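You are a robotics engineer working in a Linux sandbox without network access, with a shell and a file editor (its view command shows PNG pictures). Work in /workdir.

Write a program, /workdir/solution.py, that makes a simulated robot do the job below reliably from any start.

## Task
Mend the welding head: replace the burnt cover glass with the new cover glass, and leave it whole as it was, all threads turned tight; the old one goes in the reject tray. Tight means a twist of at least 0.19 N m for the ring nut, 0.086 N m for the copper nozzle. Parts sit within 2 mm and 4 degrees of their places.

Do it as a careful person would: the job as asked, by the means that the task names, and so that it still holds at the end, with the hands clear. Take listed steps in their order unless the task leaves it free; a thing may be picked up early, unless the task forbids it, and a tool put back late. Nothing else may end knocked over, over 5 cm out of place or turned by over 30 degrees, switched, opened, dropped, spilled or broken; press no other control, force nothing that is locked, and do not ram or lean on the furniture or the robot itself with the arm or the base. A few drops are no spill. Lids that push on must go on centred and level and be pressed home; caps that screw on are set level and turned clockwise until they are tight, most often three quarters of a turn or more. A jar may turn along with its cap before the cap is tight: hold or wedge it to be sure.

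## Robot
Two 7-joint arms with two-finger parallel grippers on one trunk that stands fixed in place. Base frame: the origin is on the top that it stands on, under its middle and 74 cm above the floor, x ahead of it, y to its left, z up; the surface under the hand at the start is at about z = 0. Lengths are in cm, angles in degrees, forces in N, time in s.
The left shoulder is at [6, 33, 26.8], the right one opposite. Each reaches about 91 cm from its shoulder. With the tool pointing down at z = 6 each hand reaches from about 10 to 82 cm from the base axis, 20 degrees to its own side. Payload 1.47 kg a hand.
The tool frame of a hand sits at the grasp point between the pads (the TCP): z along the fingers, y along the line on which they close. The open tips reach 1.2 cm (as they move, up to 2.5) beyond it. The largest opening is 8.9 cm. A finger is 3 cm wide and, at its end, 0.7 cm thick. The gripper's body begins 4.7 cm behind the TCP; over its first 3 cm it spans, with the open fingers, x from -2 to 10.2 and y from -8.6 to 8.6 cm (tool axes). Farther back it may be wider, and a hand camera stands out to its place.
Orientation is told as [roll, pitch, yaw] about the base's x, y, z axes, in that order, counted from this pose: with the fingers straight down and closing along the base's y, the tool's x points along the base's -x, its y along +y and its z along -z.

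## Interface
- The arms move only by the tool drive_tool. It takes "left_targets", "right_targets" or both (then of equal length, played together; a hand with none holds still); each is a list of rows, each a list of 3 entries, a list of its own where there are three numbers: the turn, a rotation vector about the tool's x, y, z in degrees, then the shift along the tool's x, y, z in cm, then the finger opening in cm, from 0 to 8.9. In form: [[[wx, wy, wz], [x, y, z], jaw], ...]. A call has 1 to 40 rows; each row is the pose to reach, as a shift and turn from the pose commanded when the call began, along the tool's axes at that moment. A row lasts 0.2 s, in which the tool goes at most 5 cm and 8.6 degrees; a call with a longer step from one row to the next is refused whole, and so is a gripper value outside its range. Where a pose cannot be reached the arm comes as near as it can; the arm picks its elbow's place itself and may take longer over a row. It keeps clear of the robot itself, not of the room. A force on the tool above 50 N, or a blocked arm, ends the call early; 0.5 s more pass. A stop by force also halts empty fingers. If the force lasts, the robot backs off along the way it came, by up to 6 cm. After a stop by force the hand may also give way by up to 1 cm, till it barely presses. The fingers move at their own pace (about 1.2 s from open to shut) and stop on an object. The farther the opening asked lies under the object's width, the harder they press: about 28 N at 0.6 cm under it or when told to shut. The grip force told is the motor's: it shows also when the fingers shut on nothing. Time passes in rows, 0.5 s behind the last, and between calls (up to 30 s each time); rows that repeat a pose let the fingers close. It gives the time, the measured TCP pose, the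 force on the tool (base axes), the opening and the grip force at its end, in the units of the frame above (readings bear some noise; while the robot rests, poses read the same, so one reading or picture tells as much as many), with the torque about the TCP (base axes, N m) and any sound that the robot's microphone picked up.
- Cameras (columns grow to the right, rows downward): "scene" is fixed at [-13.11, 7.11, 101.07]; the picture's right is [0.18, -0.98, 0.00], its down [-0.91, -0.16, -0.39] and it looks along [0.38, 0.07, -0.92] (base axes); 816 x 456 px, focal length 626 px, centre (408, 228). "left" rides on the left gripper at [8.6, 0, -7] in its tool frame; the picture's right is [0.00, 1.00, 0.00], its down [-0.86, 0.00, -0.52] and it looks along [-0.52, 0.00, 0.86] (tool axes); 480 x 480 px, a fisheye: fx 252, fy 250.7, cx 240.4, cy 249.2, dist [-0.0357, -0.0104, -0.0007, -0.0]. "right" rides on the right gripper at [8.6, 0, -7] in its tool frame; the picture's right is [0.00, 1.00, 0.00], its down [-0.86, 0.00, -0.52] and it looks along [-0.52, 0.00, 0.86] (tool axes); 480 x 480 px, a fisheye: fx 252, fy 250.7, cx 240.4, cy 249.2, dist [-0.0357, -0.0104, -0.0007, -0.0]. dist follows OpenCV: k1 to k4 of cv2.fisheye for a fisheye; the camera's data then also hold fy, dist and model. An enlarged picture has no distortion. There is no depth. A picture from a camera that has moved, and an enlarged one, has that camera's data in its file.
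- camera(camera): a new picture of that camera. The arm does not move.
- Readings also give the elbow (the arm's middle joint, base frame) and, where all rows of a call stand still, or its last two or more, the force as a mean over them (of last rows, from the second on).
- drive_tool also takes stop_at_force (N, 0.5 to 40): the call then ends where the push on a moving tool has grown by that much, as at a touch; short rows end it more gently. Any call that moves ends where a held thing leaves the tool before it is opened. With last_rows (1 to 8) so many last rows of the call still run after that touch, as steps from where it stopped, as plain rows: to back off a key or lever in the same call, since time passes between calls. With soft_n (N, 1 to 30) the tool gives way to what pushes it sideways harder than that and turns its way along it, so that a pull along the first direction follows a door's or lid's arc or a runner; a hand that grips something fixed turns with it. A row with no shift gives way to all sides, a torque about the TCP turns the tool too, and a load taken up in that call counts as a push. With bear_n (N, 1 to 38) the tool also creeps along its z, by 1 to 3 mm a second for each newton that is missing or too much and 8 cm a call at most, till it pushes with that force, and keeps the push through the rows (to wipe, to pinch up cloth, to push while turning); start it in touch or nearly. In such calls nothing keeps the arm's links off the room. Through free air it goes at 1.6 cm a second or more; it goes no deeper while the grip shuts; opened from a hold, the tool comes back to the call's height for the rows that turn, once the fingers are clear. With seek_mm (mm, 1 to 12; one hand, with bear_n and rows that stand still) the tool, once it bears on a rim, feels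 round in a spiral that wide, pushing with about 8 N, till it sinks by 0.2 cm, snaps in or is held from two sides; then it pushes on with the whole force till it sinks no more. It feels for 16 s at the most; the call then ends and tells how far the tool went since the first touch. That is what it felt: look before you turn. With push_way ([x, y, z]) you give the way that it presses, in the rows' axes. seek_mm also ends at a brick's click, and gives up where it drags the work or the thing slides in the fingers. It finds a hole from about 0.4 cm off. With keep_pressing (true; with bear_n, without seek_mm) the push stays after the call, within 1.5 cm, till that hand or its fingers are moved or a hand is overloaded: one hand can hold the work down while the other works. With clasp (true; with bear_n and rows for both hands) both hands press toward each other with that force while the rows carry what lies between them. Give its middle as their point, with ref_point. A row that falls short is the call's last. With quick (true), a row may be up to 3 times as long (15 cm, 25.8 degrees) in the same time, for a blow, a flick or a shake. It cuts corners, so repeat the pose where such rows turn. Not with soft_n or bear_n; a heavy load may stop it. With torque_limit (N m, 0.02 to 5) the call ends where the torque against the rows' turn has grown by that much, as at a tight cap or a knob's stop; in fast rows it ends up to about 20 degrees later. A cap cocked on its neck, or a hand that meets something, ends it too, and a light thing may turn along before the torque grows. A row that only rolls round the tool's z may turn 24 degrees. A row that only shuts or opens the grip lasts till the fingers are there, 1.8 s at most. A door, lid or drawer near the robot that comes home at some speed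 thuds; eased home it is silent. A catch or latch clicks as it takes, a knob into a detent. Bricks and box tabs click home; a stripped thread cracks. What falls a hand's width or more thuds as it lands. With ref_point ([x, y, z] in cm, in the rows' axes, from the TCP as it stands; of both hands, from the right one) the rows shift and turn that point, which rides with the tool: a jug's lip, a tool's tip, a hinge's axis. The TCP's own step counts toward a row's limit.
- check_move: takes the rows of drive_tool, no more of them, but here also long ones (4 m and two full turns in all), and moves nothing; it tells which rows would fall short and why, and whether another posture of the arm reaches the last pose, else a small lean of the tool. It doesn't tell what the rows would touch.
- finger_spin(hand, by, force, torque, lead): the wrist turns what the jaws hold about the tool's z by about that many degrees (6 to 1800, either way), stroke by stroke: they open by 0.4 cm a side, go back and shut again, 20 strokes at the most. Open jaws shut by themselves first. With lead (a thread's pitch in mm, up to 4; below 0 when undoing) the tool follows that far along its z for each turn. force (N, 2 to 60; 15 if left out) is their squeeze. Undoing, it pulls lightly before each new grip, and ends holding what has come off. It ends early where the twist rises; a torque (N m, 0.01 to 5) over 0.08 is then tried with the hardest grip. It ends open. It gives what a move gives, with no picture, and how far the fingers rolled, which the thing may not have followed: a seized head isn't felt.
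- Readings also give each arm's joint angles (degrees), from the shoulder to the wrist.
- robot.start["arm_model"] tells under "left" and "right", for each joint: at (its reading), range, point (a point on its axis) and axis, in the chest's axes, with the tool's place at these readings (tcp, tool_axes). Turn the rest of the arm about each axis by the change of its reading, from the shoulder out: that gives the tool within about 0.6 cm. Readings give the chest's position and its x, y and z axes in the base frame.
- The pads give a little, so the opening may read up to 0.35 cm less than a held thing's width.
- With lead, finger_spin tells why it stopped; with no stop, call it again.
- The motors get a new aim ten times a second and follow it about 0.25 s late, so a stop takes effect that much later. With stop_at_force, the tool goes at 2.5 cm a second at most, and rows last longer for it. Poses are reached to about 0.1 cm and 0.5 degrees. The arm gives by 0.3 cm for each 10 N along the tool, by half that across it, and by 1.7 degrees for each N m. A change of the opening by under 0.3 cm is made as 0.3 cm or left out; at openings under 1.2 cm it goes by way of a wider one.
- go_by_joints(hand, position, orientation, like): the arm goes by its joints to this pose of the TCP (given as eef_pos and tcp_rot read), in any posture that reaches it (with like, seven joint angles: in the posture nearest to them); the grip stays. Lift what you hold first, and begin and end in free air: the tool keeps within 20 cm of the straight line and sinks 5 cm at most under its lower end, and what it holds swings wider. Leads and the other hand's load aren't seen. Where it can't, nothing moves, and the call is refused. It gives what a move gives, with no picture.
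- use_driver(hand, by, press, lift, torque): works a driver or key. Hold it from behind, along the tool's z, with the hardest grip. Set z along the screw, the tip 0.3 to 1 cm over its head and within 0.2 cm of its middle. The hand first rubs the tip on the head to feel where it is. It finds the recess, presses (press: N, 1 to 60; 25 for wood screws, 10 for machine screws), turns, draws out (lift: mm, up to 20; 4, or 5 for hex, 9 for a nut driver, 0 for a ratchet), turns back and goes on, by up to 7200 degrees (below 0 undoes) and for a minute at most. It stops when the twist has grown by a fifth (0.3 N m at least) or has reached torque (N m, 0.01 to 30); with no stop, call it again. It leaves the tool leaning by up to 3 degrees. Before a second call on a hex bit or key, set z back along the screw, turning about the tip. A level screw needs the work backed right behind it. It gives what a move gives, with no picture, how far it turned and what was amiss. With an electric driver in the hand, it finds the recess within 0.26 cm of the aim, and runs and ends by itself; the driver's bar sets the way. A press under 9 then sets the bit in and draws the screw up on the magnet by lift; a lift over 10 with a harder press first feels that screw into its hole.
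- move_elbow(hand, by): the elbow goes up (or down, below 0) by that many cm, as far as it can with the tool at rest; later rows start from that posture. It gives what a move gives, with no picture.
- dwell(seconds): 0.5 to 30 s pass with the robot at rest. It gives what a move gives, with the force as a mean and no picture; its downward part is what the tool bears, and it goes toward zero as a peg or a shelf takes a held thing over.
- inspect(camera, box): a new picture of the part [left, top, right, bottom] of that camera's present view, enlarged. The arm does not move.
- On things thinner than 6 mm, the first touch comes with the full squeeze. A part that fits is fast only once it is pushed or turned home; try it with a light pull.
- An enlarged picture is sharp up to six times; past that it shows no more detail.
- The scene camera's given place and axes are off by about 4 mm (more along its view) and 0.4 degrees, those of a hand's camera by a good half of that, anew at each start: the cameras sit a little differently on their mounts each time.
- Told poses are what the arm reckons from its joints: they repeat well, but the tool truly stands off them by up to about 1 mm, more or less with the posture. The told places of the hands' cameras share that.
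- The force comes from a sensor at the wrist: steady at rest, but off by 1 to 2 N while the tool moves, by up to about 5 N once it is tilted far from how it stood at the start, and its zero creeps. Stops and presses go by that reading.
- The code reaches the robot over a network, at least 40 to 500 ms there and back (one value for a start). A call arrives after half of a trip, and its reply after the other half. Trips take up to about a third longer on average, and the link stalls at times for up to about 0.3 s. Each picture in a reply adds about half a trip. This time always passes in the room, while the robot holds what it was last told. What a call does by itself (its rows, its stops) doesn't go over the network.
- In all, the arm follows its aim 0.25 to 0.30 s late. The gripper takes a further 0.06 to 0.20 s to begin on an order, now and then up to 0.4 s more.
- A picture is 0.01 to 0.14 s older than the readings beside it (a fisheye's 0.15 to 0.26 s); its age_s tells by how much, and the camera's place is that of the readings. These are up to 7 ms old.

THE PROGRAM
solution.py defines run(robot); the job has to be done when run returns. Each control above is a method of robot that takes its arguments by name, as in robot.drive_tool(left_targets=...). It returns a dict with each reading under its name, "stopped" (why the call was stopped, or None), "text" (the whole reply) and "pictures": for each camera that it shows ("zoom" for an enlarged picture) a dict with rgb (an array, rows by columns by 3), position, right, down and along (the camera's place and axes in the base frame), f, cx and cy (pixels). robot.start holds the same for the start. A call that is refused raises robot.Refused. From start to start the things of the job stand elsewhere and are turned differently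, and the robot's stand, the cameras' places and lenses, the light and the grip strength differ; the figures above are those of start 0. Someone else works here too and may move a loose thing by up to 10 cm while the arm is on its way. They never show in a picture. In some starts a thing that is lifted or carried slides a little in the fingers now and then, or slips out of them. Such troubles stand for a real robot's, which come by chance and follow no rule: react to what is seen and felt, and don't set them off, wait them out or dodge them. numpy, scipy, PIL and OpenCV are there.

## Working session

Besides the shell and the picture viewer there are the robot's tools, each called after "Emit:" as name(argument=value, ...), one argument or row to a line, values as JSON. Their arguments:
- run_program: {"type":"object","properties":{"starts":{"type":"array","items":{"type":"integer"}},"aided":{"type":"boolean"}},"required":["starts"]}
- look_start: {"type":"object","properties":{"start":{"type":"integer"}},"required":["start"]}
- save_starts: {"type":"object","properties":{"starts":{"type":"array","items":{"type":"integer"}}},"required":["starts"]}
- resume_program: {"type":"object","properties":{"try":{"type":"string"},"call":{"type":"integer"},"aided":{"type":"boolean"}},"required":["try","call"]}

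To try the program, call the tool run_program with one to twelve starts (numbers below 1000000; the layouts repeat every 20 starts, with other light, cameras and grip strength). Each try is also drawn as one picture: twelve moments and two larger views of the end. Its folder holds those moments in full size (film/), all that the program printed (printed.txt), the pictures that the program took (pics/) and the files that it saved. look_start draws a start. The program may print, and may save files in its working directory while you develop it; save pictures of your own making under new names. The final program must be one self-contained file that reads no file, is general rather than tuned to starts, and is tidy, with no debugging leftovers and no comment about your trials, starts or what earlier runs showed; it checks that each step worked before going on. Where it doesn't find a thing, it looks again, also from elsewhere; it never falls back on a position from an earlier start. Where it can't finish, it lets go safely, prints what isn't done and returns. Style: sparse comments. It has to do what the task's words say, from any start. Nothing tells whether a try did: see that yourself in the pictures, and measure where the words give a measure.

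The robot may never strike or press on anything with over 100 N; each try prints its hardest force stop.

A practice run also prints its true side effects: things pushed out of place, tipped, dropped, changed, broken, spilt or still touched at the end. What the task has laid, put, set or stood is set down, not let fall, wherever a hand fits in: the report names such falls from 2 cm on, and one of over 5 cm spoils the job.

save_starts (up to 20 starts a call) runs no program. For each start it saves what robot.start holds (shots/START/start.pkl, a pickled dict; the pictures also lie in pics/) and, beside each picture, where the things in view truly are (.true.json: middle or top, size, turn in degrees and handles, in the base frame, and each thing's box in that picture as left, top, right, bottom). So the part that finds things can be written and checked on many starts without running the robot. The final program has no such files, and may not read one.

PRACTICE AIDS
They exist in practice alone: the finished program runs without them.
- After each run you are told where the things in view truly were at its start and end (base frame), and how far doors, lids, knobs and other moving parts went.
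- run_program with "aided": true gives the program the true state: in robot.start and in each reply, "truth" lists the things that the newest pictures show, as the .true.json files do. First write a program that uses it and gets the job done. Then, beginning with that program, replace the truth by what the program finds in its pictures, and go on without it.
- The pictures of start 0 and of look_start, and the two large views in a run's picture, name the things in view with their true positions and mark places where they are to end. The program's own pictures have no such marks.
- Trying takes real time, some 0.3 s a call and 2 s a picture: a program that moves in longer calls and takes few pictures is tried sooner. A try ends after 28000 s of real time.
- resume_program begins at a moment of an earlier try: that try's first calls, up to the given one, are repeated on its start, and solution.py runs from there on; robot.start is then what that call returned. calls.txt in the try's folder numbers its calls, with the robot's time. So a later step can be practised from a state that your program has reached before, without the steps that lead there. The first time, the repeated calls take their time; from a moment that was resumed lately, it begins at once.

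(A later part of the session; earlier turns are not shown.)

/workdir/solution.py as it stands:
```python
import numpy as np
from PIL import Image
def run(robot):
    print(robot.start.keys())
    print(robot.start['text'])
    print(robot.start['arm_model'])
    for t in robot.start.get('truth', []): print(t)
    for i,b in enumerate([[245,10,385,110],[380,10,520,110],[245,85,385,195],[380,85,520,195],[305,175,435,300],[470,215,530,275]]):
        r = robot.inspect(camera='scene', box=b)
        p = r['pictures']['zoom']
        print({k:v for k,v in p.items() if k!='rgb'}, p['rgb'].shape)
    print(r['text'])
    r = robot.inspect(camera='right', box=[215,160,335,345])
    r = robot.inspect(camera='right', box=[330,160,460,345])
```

View /workdir/pics/leaf.png

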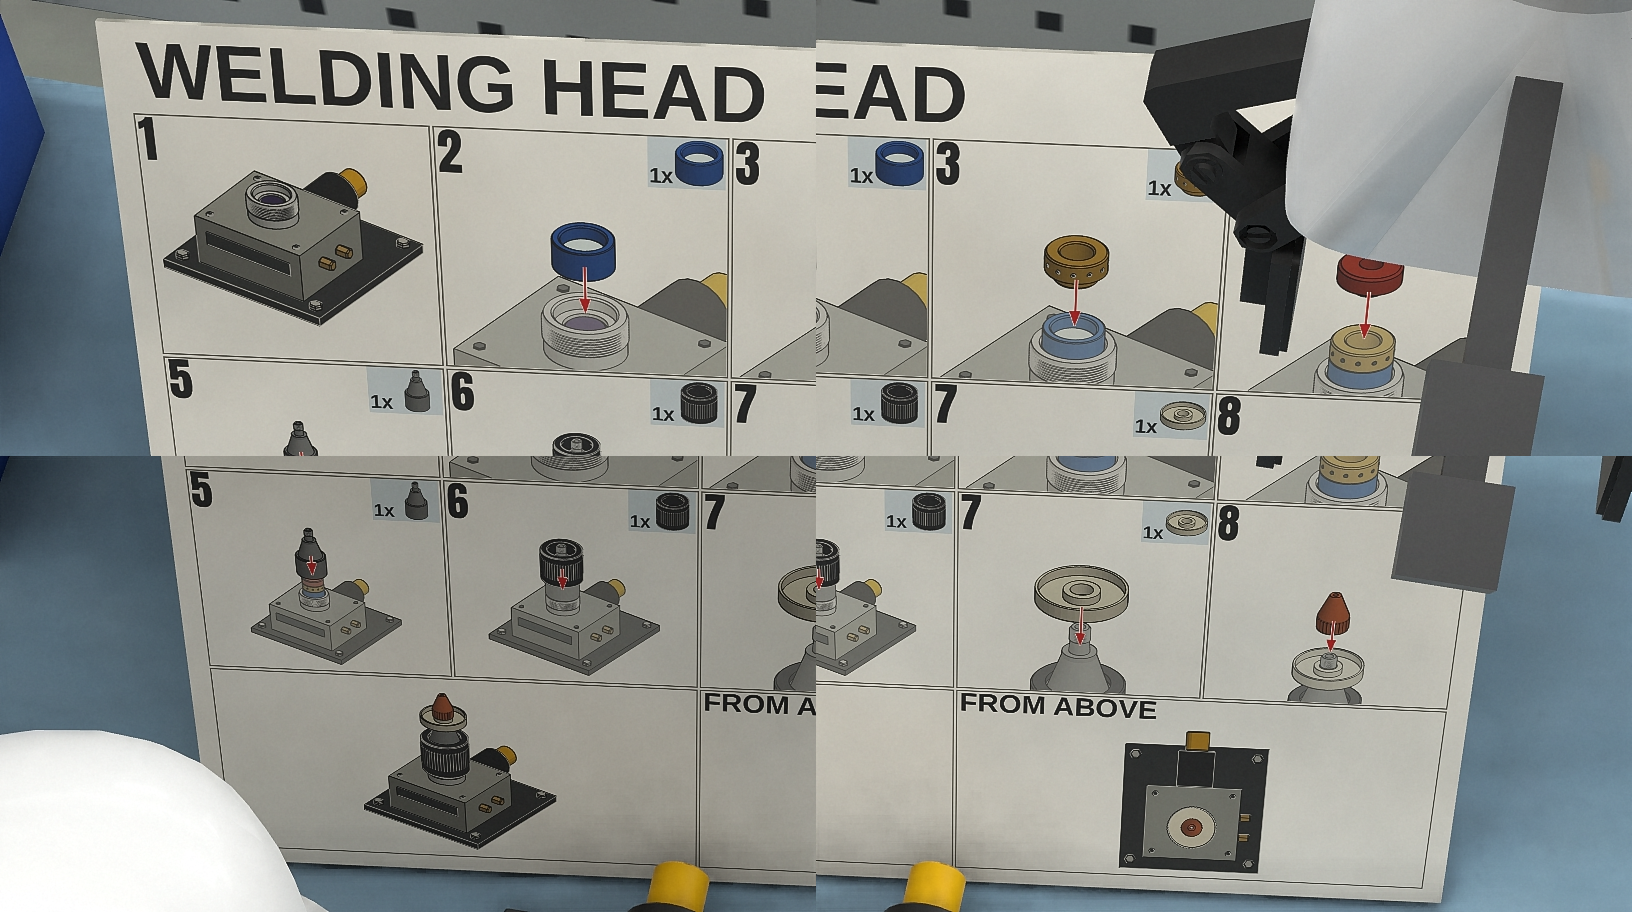

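View /workdir/pics/all.png

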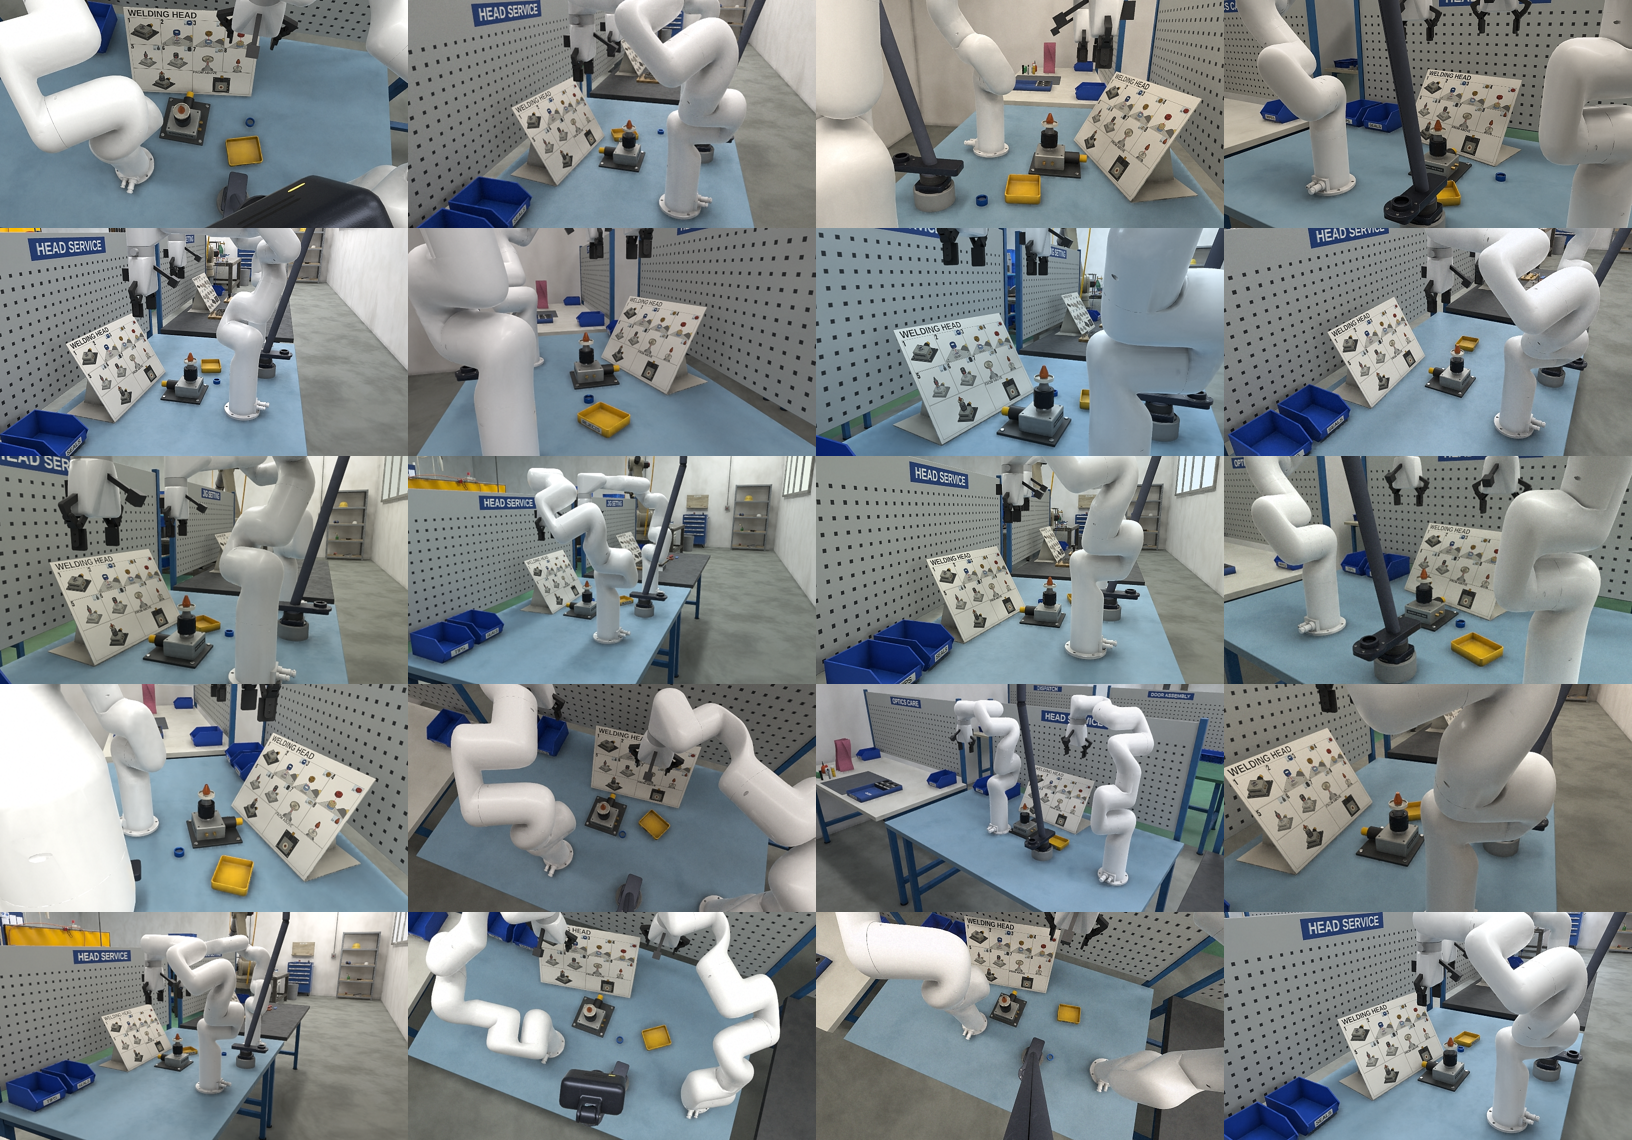

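```bash
cd /workdir; python3 - <<'EOF'
import json,pickle
import numpy as np
for i in range(20):
    s=pickle.load(open(f'shots/{i}/start.pkl','rb'))
    T={}
    for c in ['scene','left','right']:
        d=json.load(open(f'shots/{i}/pics/000_{c}.true.json'))
        for t in d['things']:
            if 'centre' in t: T.setdefault(t['name'],[]); 
            if 'centre' in t and (t['centre'],t['yaw'],t['size']) not in T[t['name']]: T[t['name']].append((t['centre'],t['yaw'],t['size']))
    print(i,'L',s['left_eef_pos'],s['left_tcp_rot'],'R',s['right_eef_pos'],s['right_tcp_rot'], s['chest position'])
    print('    ',' | '.join(f"{k}: {[(v[0][:2],v[1]) for v in vv]}" for k,vv in T.items() if k not in('nose cone','spatter shield','ring nut')))
    print('    ',[ (k,T[k][0][0][2],T[k][0][2]) for k in ('nose cone','spatter shield','ring nut','copper nozzle','new cover glass') if k in T])
print(d.keys())
EOF
```

```text
0 L [36.96, 52.34, 37.06] [0.0, 0.0, 0.0] R [31.8, 3.7, 40.89] [-0.1, 0.0, 0.1] [-0.02, 0.01, 26.8]
     new cover glass: [([27.6, -2.0], -42.0)] | copper nozzle: [([22.0, 20.0], -90.0)] | leaflet: [([44.4, 20.9], -82.0)] | bench bin: [([53.0, 62.0], -90.0)] | reject tray: [([16.8, -1.2], -73.0)]
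     [('nose cone', 11.4, [4.2, 4.2, 7.5]), ('spatter shield', 13.9, [5.0, 5.0, 0.9]), ('ring nut', 9.0, [5.2, 5.2, 4.5]), ('copper nozzle', 15.8, [2.2, 2.2, 3.0]), ('new cover glass', 0.8, [3.0, 3.0, 1.6])]
1 L [38.68, 25.43, 37.86] [0.0, 0.0, 0.0] R [37.92, -9.78, 38.57] [0.0, 0.0, 0.0] [-0.0, -0.01, 26.8]
     new cover glass: [([17.8, -18.8], 64.0)] | copper nozzle: [([27.0, 10.0], -90.0)] | leaflet: [([53.9, 11.2], -97.0)] | reject tray: [([33.3, -10.7], -154.0)]
     [('nose cone', 11.4, [4.2, 4.2, 7.5]), ('spatter shield', 13.9, [5.0, 5.0, 0.9]), ('ring nut', 9.0, [5.2, 5.2, 4.5]), ('copper nozzle', 15.8, [2.2, 2.2, 3.0]), ('new cover glass', 0.8, [3.0, 3.0, 1.6])]
2 L [36.03, 41.03, 32.73] [0.0, 0.0, 0.0] R [38.82, 4.93, 35.94] [0.0, 0.0, 0.0] [0.02, -0.0, 26.8]
     new cover glass: [([12.1, 0.9], 85.0)] | copper nozzle: [([27.0, 25.0], -90.0)] | leaflet: [([51.1, 30.2], -71.0)] | reject tray: [([21.6, 7.5], -84.0)]
     [('nose cone', 11.4, [4.2, 4.2, 7.5]), ('spatter shield', 13.9, [5.0, 5.0, 0.9]), ('ring nut', 9.0, [5.2, 5.2, 4.5]), ('copper nozzle', 15.8, [2.2, 2.2, 3.0]), ('new cover glass', 0.8, [3.0, 3.0, 1.6])]
3 L [33.1, 20.91, 40.94] [0.0, 0.0, -0.1] R [38.97, -3.09, 43.12] [-0.1, 0.1, 0.1] [0.01, 0.01, 26.8]
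     new cover glass: [([32.3, -8.3], -50.0)] | copper nozzle: [([27.0, 10.0], -90.0)] | leaflet: [([53.7, 14.1], -103.0)]
     [('nose cone', 11.4, [4.2, 4.2, 7.5]), ('spatter shield', 13.9, [5.0, 5.0, 0.9]), ('ring nut', 9.0, [5.2, 5.2, 4.5]), ('copper nozzle', 15.8, [2.2, 2.2, 3.0]), ('new cover glass', 0.8, [3.0, 3.0, 1.6])]
4 L [34.52, 46.79, 38.72] [0.0, 0.0, 0.0] R [39.15, 0.22, 41.78] [0.0, 0.0, 0.0] [0.0, 0.01, 26.81]
     new cover glass: [([18.9, 13.5], -150.0)] | copper nozzle: [([27.0, 25.0], -90.0)] | leaflet: [([54.3, 28.8], -94.0)] | reject tray: [([24.5, -0.7], -75.0)]
     [('nose cone', 11.4, [4.2, 4.2, 7.5]), ('spatter shield', 13.9, [5.0, 5.0, 0.9]), ('ring nut', 9.0, [5.2, 5.2, 4.5]), ('copper nozzle', 15.8, [2.2, 2.2, 3.0]), ('new cover glass', 0.8, [3.0, 3.0, 1.6])]
5 L [33.13, 20.67, 42.92] [0.3, -0.1, -0.2] R [37.89, -9.97, 41.91] [0.0, 0.0, -0.1] [-0.02, -0.0, 26.78]
     new cover glass: [([24.7, -6.4], 96.0)] | copper nozzle: [([27.0, 10.0], -90.0)] | leaflet: [([52.1, 14.1], -74.0)] | reject tray: [([26.4, -18.7], -56.0)]
     [('nose cone', 11.4, [4.2, 4.2, 7.5]), ('spatter shield', 13.9, [5.0, 5.0, 0.9]), ('ring nut', 9.0, [5.2, 5.2, 4.5]), ('copper nozzle', 15.8, [2.2, 2.2, 3.0]), ('new cover glass', 0.8, [3.0, 3.0, 1.6])]
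6 L [38.08, 26.3, 42.67] [-0.1, 0.0, 0.0] R [37.19, -12.18, 40.58] [0.0, 0.1, -0.1] [0.01, 0.01, 26.8]
     new cover glass: [([32.1, -13.7], -53.0)] | copper nozzle: [([27.0, 10.0], -90.0)] | leaflet: [([51.9, 5.0], -100.0)] | reject tray: [([17.9, -12.1], -80.0)]
     [('nose cone', 11.4, [4.2, 4.2, 7.5]), ('spatter shield', 13.9, [5.0, 5.0, 0.9]), ('ring nut', 9.0, [5.2, 5.2, 4.5]), ('copper nozzle', 15.8, [2.2, 2.2, 3.0]), ('new cover glass', 0.8, [3.0, 3.0, 1.6])]
7 L [34.32, 31.1, 36.1] [0.0, 0.1, 0.0] R [31.89, -2.96, 36.81] [-0.2, 0.0, 0.1] [0.01, -0.01, 26.78]
     new cover glass: [([39.8, 0.4], 147.0)] | copper nozzle: [([32.0, 20.0], -90.0)] | reject tray: [([40.9, -13.4], -86.0)] | leaflet: [([62.2, 27.5], -87.0)]
     [('nose cone', 11.4, [4.2, 4.2, 7.5]), ('spatter shield', 13.9, [5.0, 5.0, 0.9]), ('ring nut', 9.0, [5.2, 5.2, 4.5]), ('copper nozzle', 15.8, [2.2, 2.2, 3.0]), ('new cover glass', 0.8, [3.0, 3.0, 1.6])]
8 L [34.22, 51.73, 33.82] [0.0, 0.0, 0.0] R [38.79, 5.25, 33.23] [0.0, 0.0, 0.0] [0.01, -0.01, 26.81]
     new cover glass: [([19.5, 7.0], 64.0)] | copper nozzle: [([27.0, 25.0], -90.0)] | leaflet: [([52.9, 18.0], -99.0)] | reject tray: [([30.7, 2.8], -36.0)] | bench bin: [([58.0, 67.0], -90.0)]
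     [('nose cone', 11.4, [4.2, 4.2, 7.5]), ('spatter shield', 13.9, [5.0, 5.0, 0.9]), ('ring nut', 9.0, [5.2, 5.2, 4.5]), ('copper nozzle', 15.8, [2.2, 2.2, 3.0]), ('new cover glass', 0.8, [3.0, 3.0, 1.6])]
9 L [37.78, 26.73, 40.25] [0.0, -0.1, 0.1] R [37.79, -10.36, 42.32] [0.0, 0.0, -0.1] [-0.01, 0.0, 26.81]
     new cover glass: [([33.6, -9.4], 35.0)] | copper nozzle: [([27.0, 10.0], -90.0)] | leaflet: [([53.3, -2.3], -86.0)]
     [('nose cone', 11.4, [4.2, 4.2, 7.5]), ('spatter shield', 13.9, [5.0, 5.0, 0.9]), ('ring nut', 9.0, [5.2, 5.2, 4.5]), ('copper nozzle', 15.8, [2.2, 2.2, 3.0]), ('new cover glass', 0.8, [3.0, 3.0, 1.6])]
10 L [33.67, 20.1, 39.42] [0.0, 0.1, 0.0] R [38.14, -8.58, 43.13] [0.1, 0.0, 0.1] [0.01, 0.01, 26.8]
     new cover glass: [([29.9, -11.0], -23.0)] | copper nozzle: [([22.0, 10.0], -90.0)] | leaflet: [([48.5, 17.2], -103.0)]
     [('nose cone', 11.4, [4.2, 4.2, 7.5]), ('spatter shield', 13.9, [5.0, 5.0, 0.9]), ('ring nut', 9.0, [5.2, 5.2, 4.5]), ('copper nozzle', 15.8, [2.2, 2.2, 3.0]), ('new cover glass', 0.8, [3.0, 3.0, 1.6])]
11 L [39.09, 24.69, 36.37] [0.0, 0.0, -0.1] R [38.14, -8.87, 35.34] [0.0, 0.0, 0.0] [0.01, 0.0, 26.79]
     new cover glass: [([29.4, -2.0], 177.0)] | copper nozzle: [([27.0, 10.0], -90.0)] | leaflet: [([51.3, 10.5], -102.0)] | reject tray: [([17.9, -12.7], 73.0)]
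     [('nose cone', 11.4, [4.2, 4.2, 7.5]), ('spatter shield', 13.9, [5.0, 5.0, 0.9]), ('ring nut', 9.0, [5.2, 5.2, 4.5]), ('copper nozzle', 15.8, [2.2, 2.2, 3.0]), ('new cover glass', 0.8, [3.0, 3.0, 1.6])]
12 L [36.57, 53.14, 37.82] [0.0, 0.0, 0.0] R [32.0, 1.95, 43.25] [0.0, 0.0, 0.0] [0.0, 0.0, 26.8]
     new cover glass: [([17.3, 15.8], -164.0)] | copper nozzle: [([27.0, 25.0], -90.0)] | reject tray: [([29.9, 3.6], 62.0)] | bench bin: [([58.0, 67.0], -90.0)] | leaflet: [([52.8, 21.3], -79.0)]
     [('nose cone', 11.4, [4.2, 4.2, 7.5]), ('spatter shield', 13.9, [5.0, 5.0, 0.9]), ('ring nut', 9.0, [5.2, 5.2, 4.5]), ('copper nozzle', 15.8, [2.2, 2.2, 3.0]), ('new cover glass', 0.8, [3.0, 3.0, 1.6])]
13 L [44.29, 46.71, 39.62] [0.1, -0.1, 0.1] R [38.72, 6.13, 34.59] [0.0, 0.0, -0.1] [-0.01, 0.0, 26.83]
     new cover glass: [([23.2, 10.2], -129.0)] | copper nozzle: [([27.0, 20.0], -90.0)] | leaflet: [([51.4, 11.7], -85.0)] | reject tray: [([31.9, -1.4], -116.0)] | bench bin: [([58.0, 62.0], -90.0)]
     [('nose cone', 11.4, [4.2, 4.2, 7.5]), ('spatter shield', 13.9, [5.0, 5.0, 0.9]), ('ring nut', 9.0, [5.2, 5.2, 4.5]), ('copper nozzle', 15.8, [2.2, 2.2, 3.0]), ('new cover glass', 0.8, [3.0, 3.0, 1.6])]
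14 L [18.62, 70.99, 36.44] [0.0, 0.0, 0.0] R [31.86, 3.57, 42.45] [-0.1, 0.0, 0.0] [-0.0, -0.0, 26.81]
     new cover glass: [([4.6, 10.3], 76.0)] | copper nozzle: [([12.0, 20.0], -90.0)] | leaflet: [([38.3, 17.9], -94.0)] | bench bin: [([43.0, 78.0], -93.0), ([43.0, 62.0], -90.0)]
     [('nose cone', 11.4, [4.2, 4.2, 7.5]), ('spatter shield', 13.9, [5.0, 5.0, 0.9]), ('ring nut', 9.0, [5.2, 5.2, 4.5]), ('copper nozzle', 15.8, [2.2, 2.2, 3.0]), ('new cover glass', 0.8, [3.0, 3.0, 1.6])]
15 L [31.56, 23.21, 42.11] [0.0, -0.1, 0.1] R [38.12, -8.96, 42.73] [-0.1, -0.1, 0.0] [-0.01, 0.01, 26.81]
     new cover glass: [([15.2, -8.6], -114.0)] | copper nozzle: [([27.0, 10.0], -90.0)] | leaflet: [([56.7, 9.0], -88.0)] | reject tray: [([30.2, -9.7], 36.0)]
     [('nose cone', 11.4, [4.2, 4.2, 7.5]), ('spatter shield', 13.9, [5.0, 5.0, 0.9]), ('ring nut', 9.0, [5.2, 5.2, 4.5]), ('copper nozzle', 15.8, [2.2, 2.2, 3.0]), ('new cover glass', 0.8, [3.0, 3.0, 1.6])]
16 L [35.18, 30.07, 36.28] [0.0, 0.1, 0.0] R [38.74, -5.54, 33.73] [0.0, 0.0, 0.0] [0.01, -0.01, 26.81]
     new cover glass: [([16.0, -10.6], 113.0)] | copper nozzle: [([32.0, 15.0], -90.0)] | reject tray: [([37.0, -3.9], -125.0)] | leaflet: [([58.8, 12.4], -91.0)]
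     [('nose cone', 11.4, [4.2, 4.2, 7.5]), ('spatter shield', 13.9, [5.0, 5.0, 0.9]), ('ring nut', 9.0, [5.2, 5.2, 4.5]), ('copper nozzle', 15.8, [2.2, 2.2, 3.0]), ('new cover glass', 0.8, [3.0, 3.0, 1.6])]
17 L [31.44, 33.96, 42.14] [0.0, 0.0, -0.1] R [46.24, 0.8, 36.38] [-0.1, 0.0, -0.2] [-0.01, -0.0, 26.81]
     new cover glass: [([18.1, 5.2], -49.0)] | copper nozzle: [([22.0, 20.0], -90.0)] | leaflet: [([44.4, 29.9], -81.0)] | reject tray: [([24.4, -9.4], 125.0)]
     [('nose cone', 11.4, [4.2, 4.2, 7.5]), ('spatter shield', 13.9, [5.0, 5.0, 0.9]), ('ring nut', 9.0, [5.2, 5.2, 4.5]), ('copper nozzle', 15.8, [2.2, 2.2, 3.0]), ('new cover glass', 0.8, [3.0, 3.0, 1.6])]
18 L [40.07, 43.04, 35.09] [0.0, -0.1, -0.1] R [31.92, 2.99, 39.82] [0.0, 0.0, 0.0] [0.0, -0.01, 26.81]
     new cover glass: [([3.5, -7.9], -82.0)] | copper nozzle: [([17.0, 20.0], -90.0)] | leaflet: [([41.2, 27.2], -80.0)] | bench bin: [([48.0, 62.0], -90.0)] | reject tray: [([27.8, -10.0], -79.0)]
     [('nose cone', 11.4, [4.2, 4.2, 7.5]), ('spatter shield', 13.9, [5.0, 5.0, 0.9]), ('ring nut', 9.0, [5.2, 5.2, 4.5]), ('copper nozzle', 15.8, [2.2, 2.2, 3.0]), ('new cover glass', 0.8, [3.0, 3.0, 1.6])]
19 L [35.29, 29.94, 34.79] [0.0, 0.0, 0.0] R [46.01, -4.78, 34.65] [0.0, 0.1, 0.0] [-0.01, 0.01, 26.81]
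     new cover glass: [([37.2, -2.9], -74.0)] | copper nozzle: [([32.0, 20.0], -90.0)] | leaflet: [([54.8, 23.2], -100.0)] | reject tray: [([38.6, -13.3], -97.0)]
     [('nose cone', 11.4, [4.2, 4.2, 7.5]), ('spatter shield', 13.9, [5.0, 5.0, 0.9]), ('ring nut', 9.0, [5.2, 5.2, 4.5]), ('copper nozzle', 15.8, [2.2, 2.2, 3.0]), ('new cover glass', 0.8, [3.0, 3.0, 1.6])]
dict_keys(['time_s', 'things'])
```

```bash
cd /workdir; python3 - <<'EOF'
from PIL import Image
p='runs/002_start0/pics/'
W=Image.new('RGB',(1632,456+480))
W.paste(Image.open(p+'005_zoom.png'),(0,0));W.paste(Image.open(p+'006_zoom.png'),(816,0))
W.paste(Image.open(p+'007_zoom.png'),(0,456));W.paste(Image.open(p+'008_zoom.png'),(816,456))
W.save('pics/a.png')
for c in ['left','right']:
  W=Image.new('RGB',(320*5,320*4))
  for i in range(20):
    W.paste(Image.open(f'shots/{i}/pics/000_{c}.png').resize((320,320)),((i%5)*320,(i//5)*320))
  W.save(f'pics/all_{c}.png')
EOF
cat runs/002_start0/pics/007_zoom.json
```

```text
{"position": [23.23, 3.72, 47.93], "right": [0.0004, 1.0, -0.003], "down": [0.8555, 0.0012, 0.5179], "along": [0.5179, -0.0029, -0.8555], "f": 581.2, "cx": 148.3, "cy": 230.2, "age_s": 0.207}
```

View /workdir/pics/a.png

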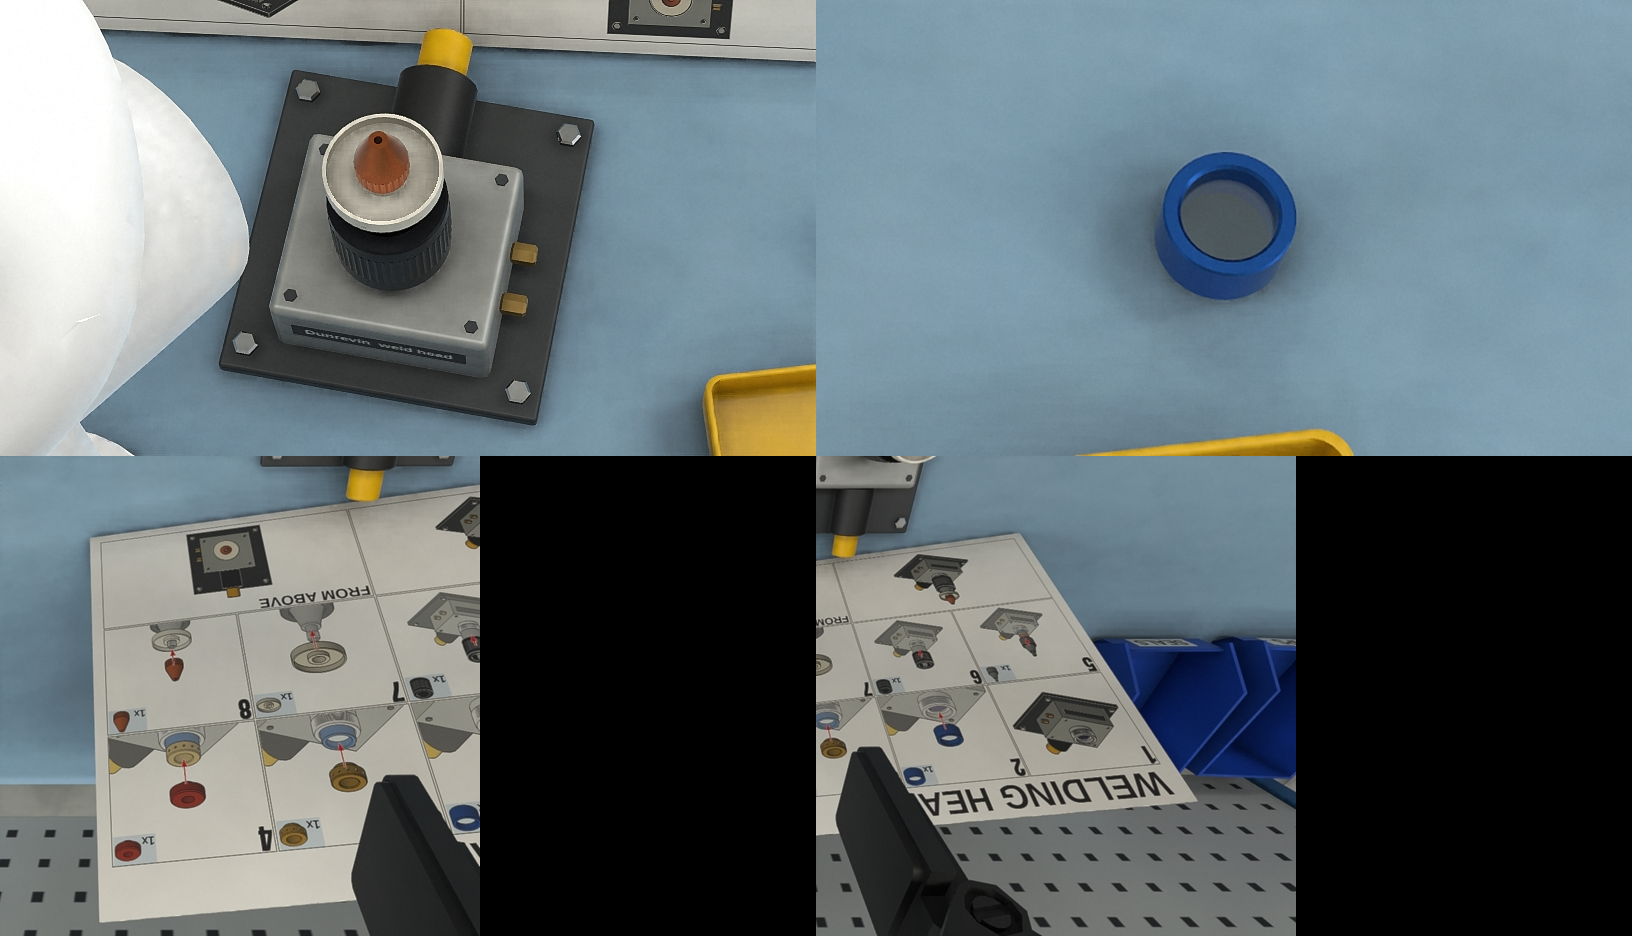

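View /workdir/pics/all_right.png

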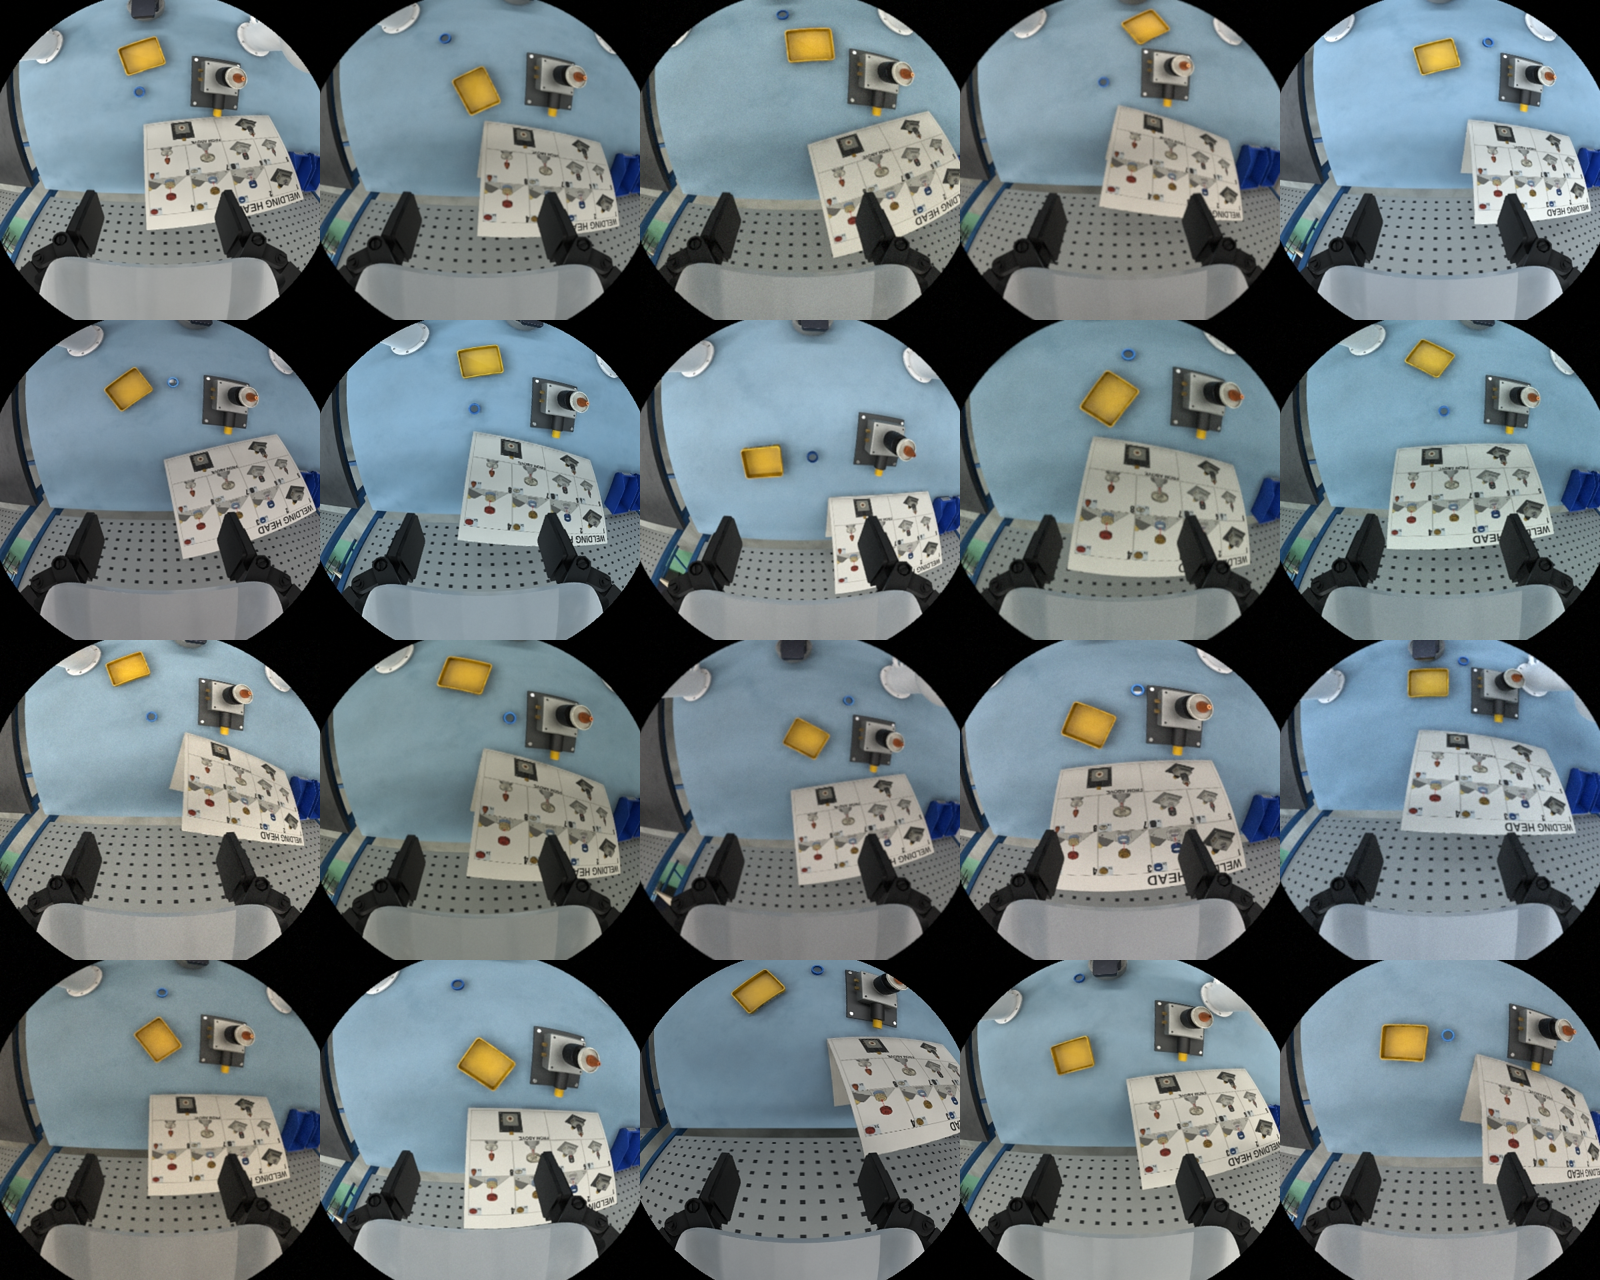

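```bash
mkdir -p /workdir/dev; cd /workdir; cat > dev/base.py <<'EOF'
import numpy as np, cv2, pickle
from scipy.spatial.transform import Rotation as Rot
R0 = np.diag([-1.0, 1.0, -1.0])
def rot_of(rpy):
    return Rot.from_euler('xyz', rpy, degrees=True).as_matrix() @ R0
class Arm:
    def __init__(s, robot, side):
        s.robot, s.side = robot, side
        s.take(robot.start); s.jaw = min(8.9, s.opening)
        s.cp, s.cR = s.pos.copy(), s.R.copy()
    def take(s, r):
        s.r = r; k = s.side
        s.pos = np.array(r[k+'_eef_pos'], float); s.rpy = np.array(r[k+'_tcp_rot'], float); s.R = rot_of(s.rpy)
        s.force = np.array(r[k+'_force']); s.torque = np.array(r[k+'_ft_torque']); s.opening = r[k+'_opening']; s.grip = r[k+'_grasp_force']
        return r
    def sync(s):
        s.cp, s.cR = s.pos.copy(), s.R.copy()
    def log(s, tag):
        print(f"{tag:14s} t={s.r['clock']} p={s.pos} rpy={s.rpy} F={s.force} T={s.torque} o={s.opening} g={s.grip} stop={s.r['stopped']} pics={list(s.r.get('pictures',{}))}")
    def move(s, p=None, rpy=None, jaw=None, step=3.0, rstep=8.0, hold=0, tag='move', **kw):
        p = s.cp if p is None else np.array(p, float)
        R = s.cR if rpy is None else rot_of(rpy)
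        if jaw is not None: s.jaw = jaw
        d = s.cR.T @ (p - s.cp); w = Rot.from_matrix(s.cR.T @ R).as_rotvec(degrees=True)
        n = max(1, int(np.ceil(max(np.linalg.norm(d)/step, np.linalg.norm(w)/rstep))))
        n = min(n, 40-hold)
        rows = [[list(w*i/n), list(d*i/n), s.jaw] for i in list(range(1, n+1))+[n]*hold]
        r = s.take(s.robot.drive_tool(**{s.side+'_targets': rows}, **kw))
        if r['stopped'] or kw.get('bear_n') or kw.get('soft_n'): s.sync()
        else: s.cp, s.cR = p.copy(), R
        s.log(tag)
        return r
    def spin(s, **kw):
        r = s.take(s.robot.finger_spin(hand=s.side, **kw)); s.sync(); s.log('spin'); print('   ', extra(r)); return r
def extra(r):
    return ' / '.join(l for l in r['text'].split('\n') if not l.startswith(('left_','right_','chest','clock')))
def truth(r, name):
    for t in r.get('truth', []):
        if t['name'] == name and 'centre' in t: return t
def ptruth(r):
    for t in r.get('truth', []):
        if 'centre' in t and t['name'] not in ('leaflet','bench bin'): print('    ', t)
def project(pic, P):
    d = np.asarray(P, float) - pic['position']
    x, y, z = d @ pic['right'], d @ pic['down'], d @ pic['along']
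    if pic.get('model') == 'fisheye':
        r = np.hypot(x, y); th = np.arctan2(r, z); k = pic['dist']
        td = th*(1+k[0]*th**2+k[1]*th**4+k[2]*th**6+k[3]*th**8); sc = td/np.maximum(r, 1e-9)
        return np.stack([pic['cx']+pic['f']*x*sc, pic['cy']+pic['fy']*y*sc], -1)
    return np.stack([pic['cx']+pic['f']*x/z, pic['cy']+pic['f']*y/z], -1)
def zoom(robot, pic, P, half, cam='right'):
    u, v = project(pic, P)
    b = [int(max(0,u-half)), int(max(0,v-half)), int(min(480,u+half)), int(min(480,v+half))]
    return robot.inspect(camera=cam, box=b)
EOF
cat > dev/e1.py <<'EOF'
def run(robot):
    A = Arm(robot, 'right')
    H = np.array(truth(robot.start, 'copper nozzle')['centre'])
    r = A.move([H[0], H[1], 26], [0,0,0]); print(r['text'])
    pic = robot.camera(camera='right')['pictures']['right']
    print({k:v for k,v in pic.items() if k!='rgb'})
    zoom(robot, pic, H, 60)
    for b in ([100,230,200,330],[180,230,280,330],[260,230,360,330]):
        robot.inspect(camera='right', box=b)
    r = A.move([H[0], H[1], 20], [0,0,0], hold=2)
    pic = robot.camera(camera='right')['pictures']['right']
    zoom(robot, pic, H, 70)
    r = A.move([H[0], H[1], 16.2], [0,0,0], jaw=4.0, hold=2)
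    pic = robot.camera(camera='right')['pictures']['right']
    zoom(robot, pic, H, 90)
    r = A.move([H[0], H[1], 24], [0,0,0], jaw=8.9, hold=2)
    r = A.move([H[0]-2, H[1]-14, 24], [0,0,0], hold=2)
    r = A.move([H[0]+8, H[1]-8, 25], [0,-20,0], hold=2)
    pic = robot.camera(camera='right')['pictures']['right']
EOF
cat dev/base.py dev/e1.py > solution.py
```

```text
(no output)
```

Emit:
run_program(
  starts=[0],
  aided=true,
)

```text
start 0: the program ran to its end; ended at 12 s after 16 calls; force stops 0; side effects: none; picture: runs/003_start0/film.png
truly, at the start (base frame, cm): new cover glass middle [27.6, -2.0, 0.8], turned -42.0 degrees; nose cone middle [22.0, 20.0, 11.4], turned -90.0 degrees; spatter shield middle [22.0, 20.0, 13.9], turned -90.0 degrees; ring nut middle [22.0, 20.0, 9.0], turned -90.0 degrees; copper nozzle middle [22.0, 20.0, 15.8], turned -90.0 degrees; reject tray top [16.8, -1.2, 0.4], turned -73.0 degrees; leaflet middle [44.4, 20.9, 13.3], turned -82.0 degrees; bench bin middle [53.0, 62.0, 4.3], turned -90.0 degrees; reject tray middle [16.8, -1.2, 1.3], turned -73.0 degrees
truly, at the end (base frame, cm): new cover glass middle [27.6, -2.0, 0.8], turned -42.0 degrees; nose cone middle [22.0, 19.9, 11.4], turned -90.0 degrees; spatter shield middle [22.0, 19.9, 13.9], turned -90.0 degrees; ring nut middle [22.0, 20.0, 9.0], turned -90.0 degrees; copper nozzle middle [22.0, 19.9, 15.8], turned -90.0 degrees; reject tray top [16.8, -1.2, 0.4], turned -73.0 degrees; leaflet middle [44.4, 20.9, 13.3], turned -82.0 degrees; reject tray middle [16.8, -1.2, 1.3], turned -73.0 degrees; bench bin middle [53.0, 62.0, 4.3], turned -90.0 degrees
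move           t=2.4 p=[22.73 18.76 27.22] rpy=[-0.1  0.   0.1] F=[ 0.  -0.1  0.2] T=[0.02 0.02 0.01] o=8.87 g=0.1 stop=None pics=[]
clock: 2.4
left_eef_pos: [36.96, 52.35, 37.06]
left_tcp_rot: [0.0, 0.0, 0.0]
left_force: [0.0, 0.1, -0.1]
left_ft_torque: [-0.01, 0.0, -0.01]
left_opening: 8.87
left_grasp_force: 0.1
left_joint angles: [-55.1, -22.6, 17.9, 114.5, 6.8, 87.1, 141.2]
left_elbow: [3.5, 26.61, 55.81]
right_eef_pos: [22.73, 18.76, 27.22]
right_tcp_rot: [-0.1, 0.0, 0.1]
right_force: [0.0, -0.1, 0.2]
right_ft_torque: [0.02, 0.02, 0.01]
right_opening: 8.87
right_grasp_force: 0.1
right_joint angles: [58.6, 13.6, 15.4, 93.2, -3.8, 73.8, -105.4]
right_elbow: [11.01, -22.2, 54.1]
right hand out of reach, approached as far as the arm can: row 9 (row 9: the arm would meet the other arm; short by 1.9 cm and 0.0 degrees)
right joints allow a turn about the tool's z of: [0.0, -30.0]
chest position: [-0.02, 0.01, 26.8]
chest axes: [[1.0, 0.0, 0.0], [0.0, 1.0, 0.0], [0.0, 0.0, 1.0]]
{'position': array([14.19, 18.73, 34.23]), 'right': array([-0.    ,  1.    , -0.0035]), 'down': array([0.8555, 0.0018, 0.5177]), 'along': array([ 0.5178, -0.0029, -0.8556]), 'f': 252.0, 'cx': 240.4, 'cy': 249.2, 'fy': 250.7, 'dist': array([-0.0357, -0.0104, -0.0007, -0.    ]), 'model': 'fisheye', 'age_s': 0.22}
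move           t=4.4 p=[22.73 18.75 21.19] rpy=[-0.1  0.   0.1] F=[ 0.  -0.1  0.1] T=[0.01 0.   0.01] o=8.87 g=0.0 stop=None pics=[]
move           t=6.1 p=[22.72 18.84 17.43] rpy=[0.  0.  0.1] F=[-0.1  2.5 -0.1] T=[ 0.06  0.02 -0.02] o=4.05 g=1.4 stop=None pics=[]
move           t=8.0 p=[22.77 18.67 25.18] rpy=[0. 0. 0.] F=[ 0.1 -0.1  0.1] T=[ 0.03  0.03 -0.01] o=8.87 g=0.0 stop=None pics=[]
move           t=10.0 p=[20.79  4.69 25.16] rpy=[0. 0. 0.] F=[-0.1 -0.1 -0.1] T=[ 0.01  0.   -0.02] o=8.87 g=0.1 stop=None pics=[]
move           t=11.8 p=[30.78 10.72 26.16] rpy=[  0.2 -20.   -0.2] F=[ 0.1 -0.1 -0.1] T=[0.02 0.   0.03] o=8.87 g=0.1 stop=None pics=[]
```

```bash
cd /workdir; cat > dev/sheet.py <<'EOF'
import sys,glob,os
from PIL import Image, ImageDraw
def sheet(files,out,cols=4,size=400):
    rows=(len(files)+cols-1)//cols
    W=Image.new('RGB',(cols*size,rows*size))
    for i,f in enumerate(files):
        im=Image.open(f).convert('RGB'); s=size/max(im.size); im=im.resize((int(im.width*s),int(im.height*s)),Image.LANCZOS)
        ImageDraw.Draw(im).text((3,3),os.path.basename(f),fill=(255,255,0))
        W.paste(im,((i%cols)*size,(i//cols)*size))
    W.save(out)
if __name__=='__main__':
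    sheet(sys.argv[4:],sys.argv[1],int(sys.argv[2]),int(sys.argv[3]))
EOF
python3 dev/sheet.py pics/a.png 4 400 $(ls runs/003_start0/pics/*.png | tail -n +4)
```

```text
(no output)
```

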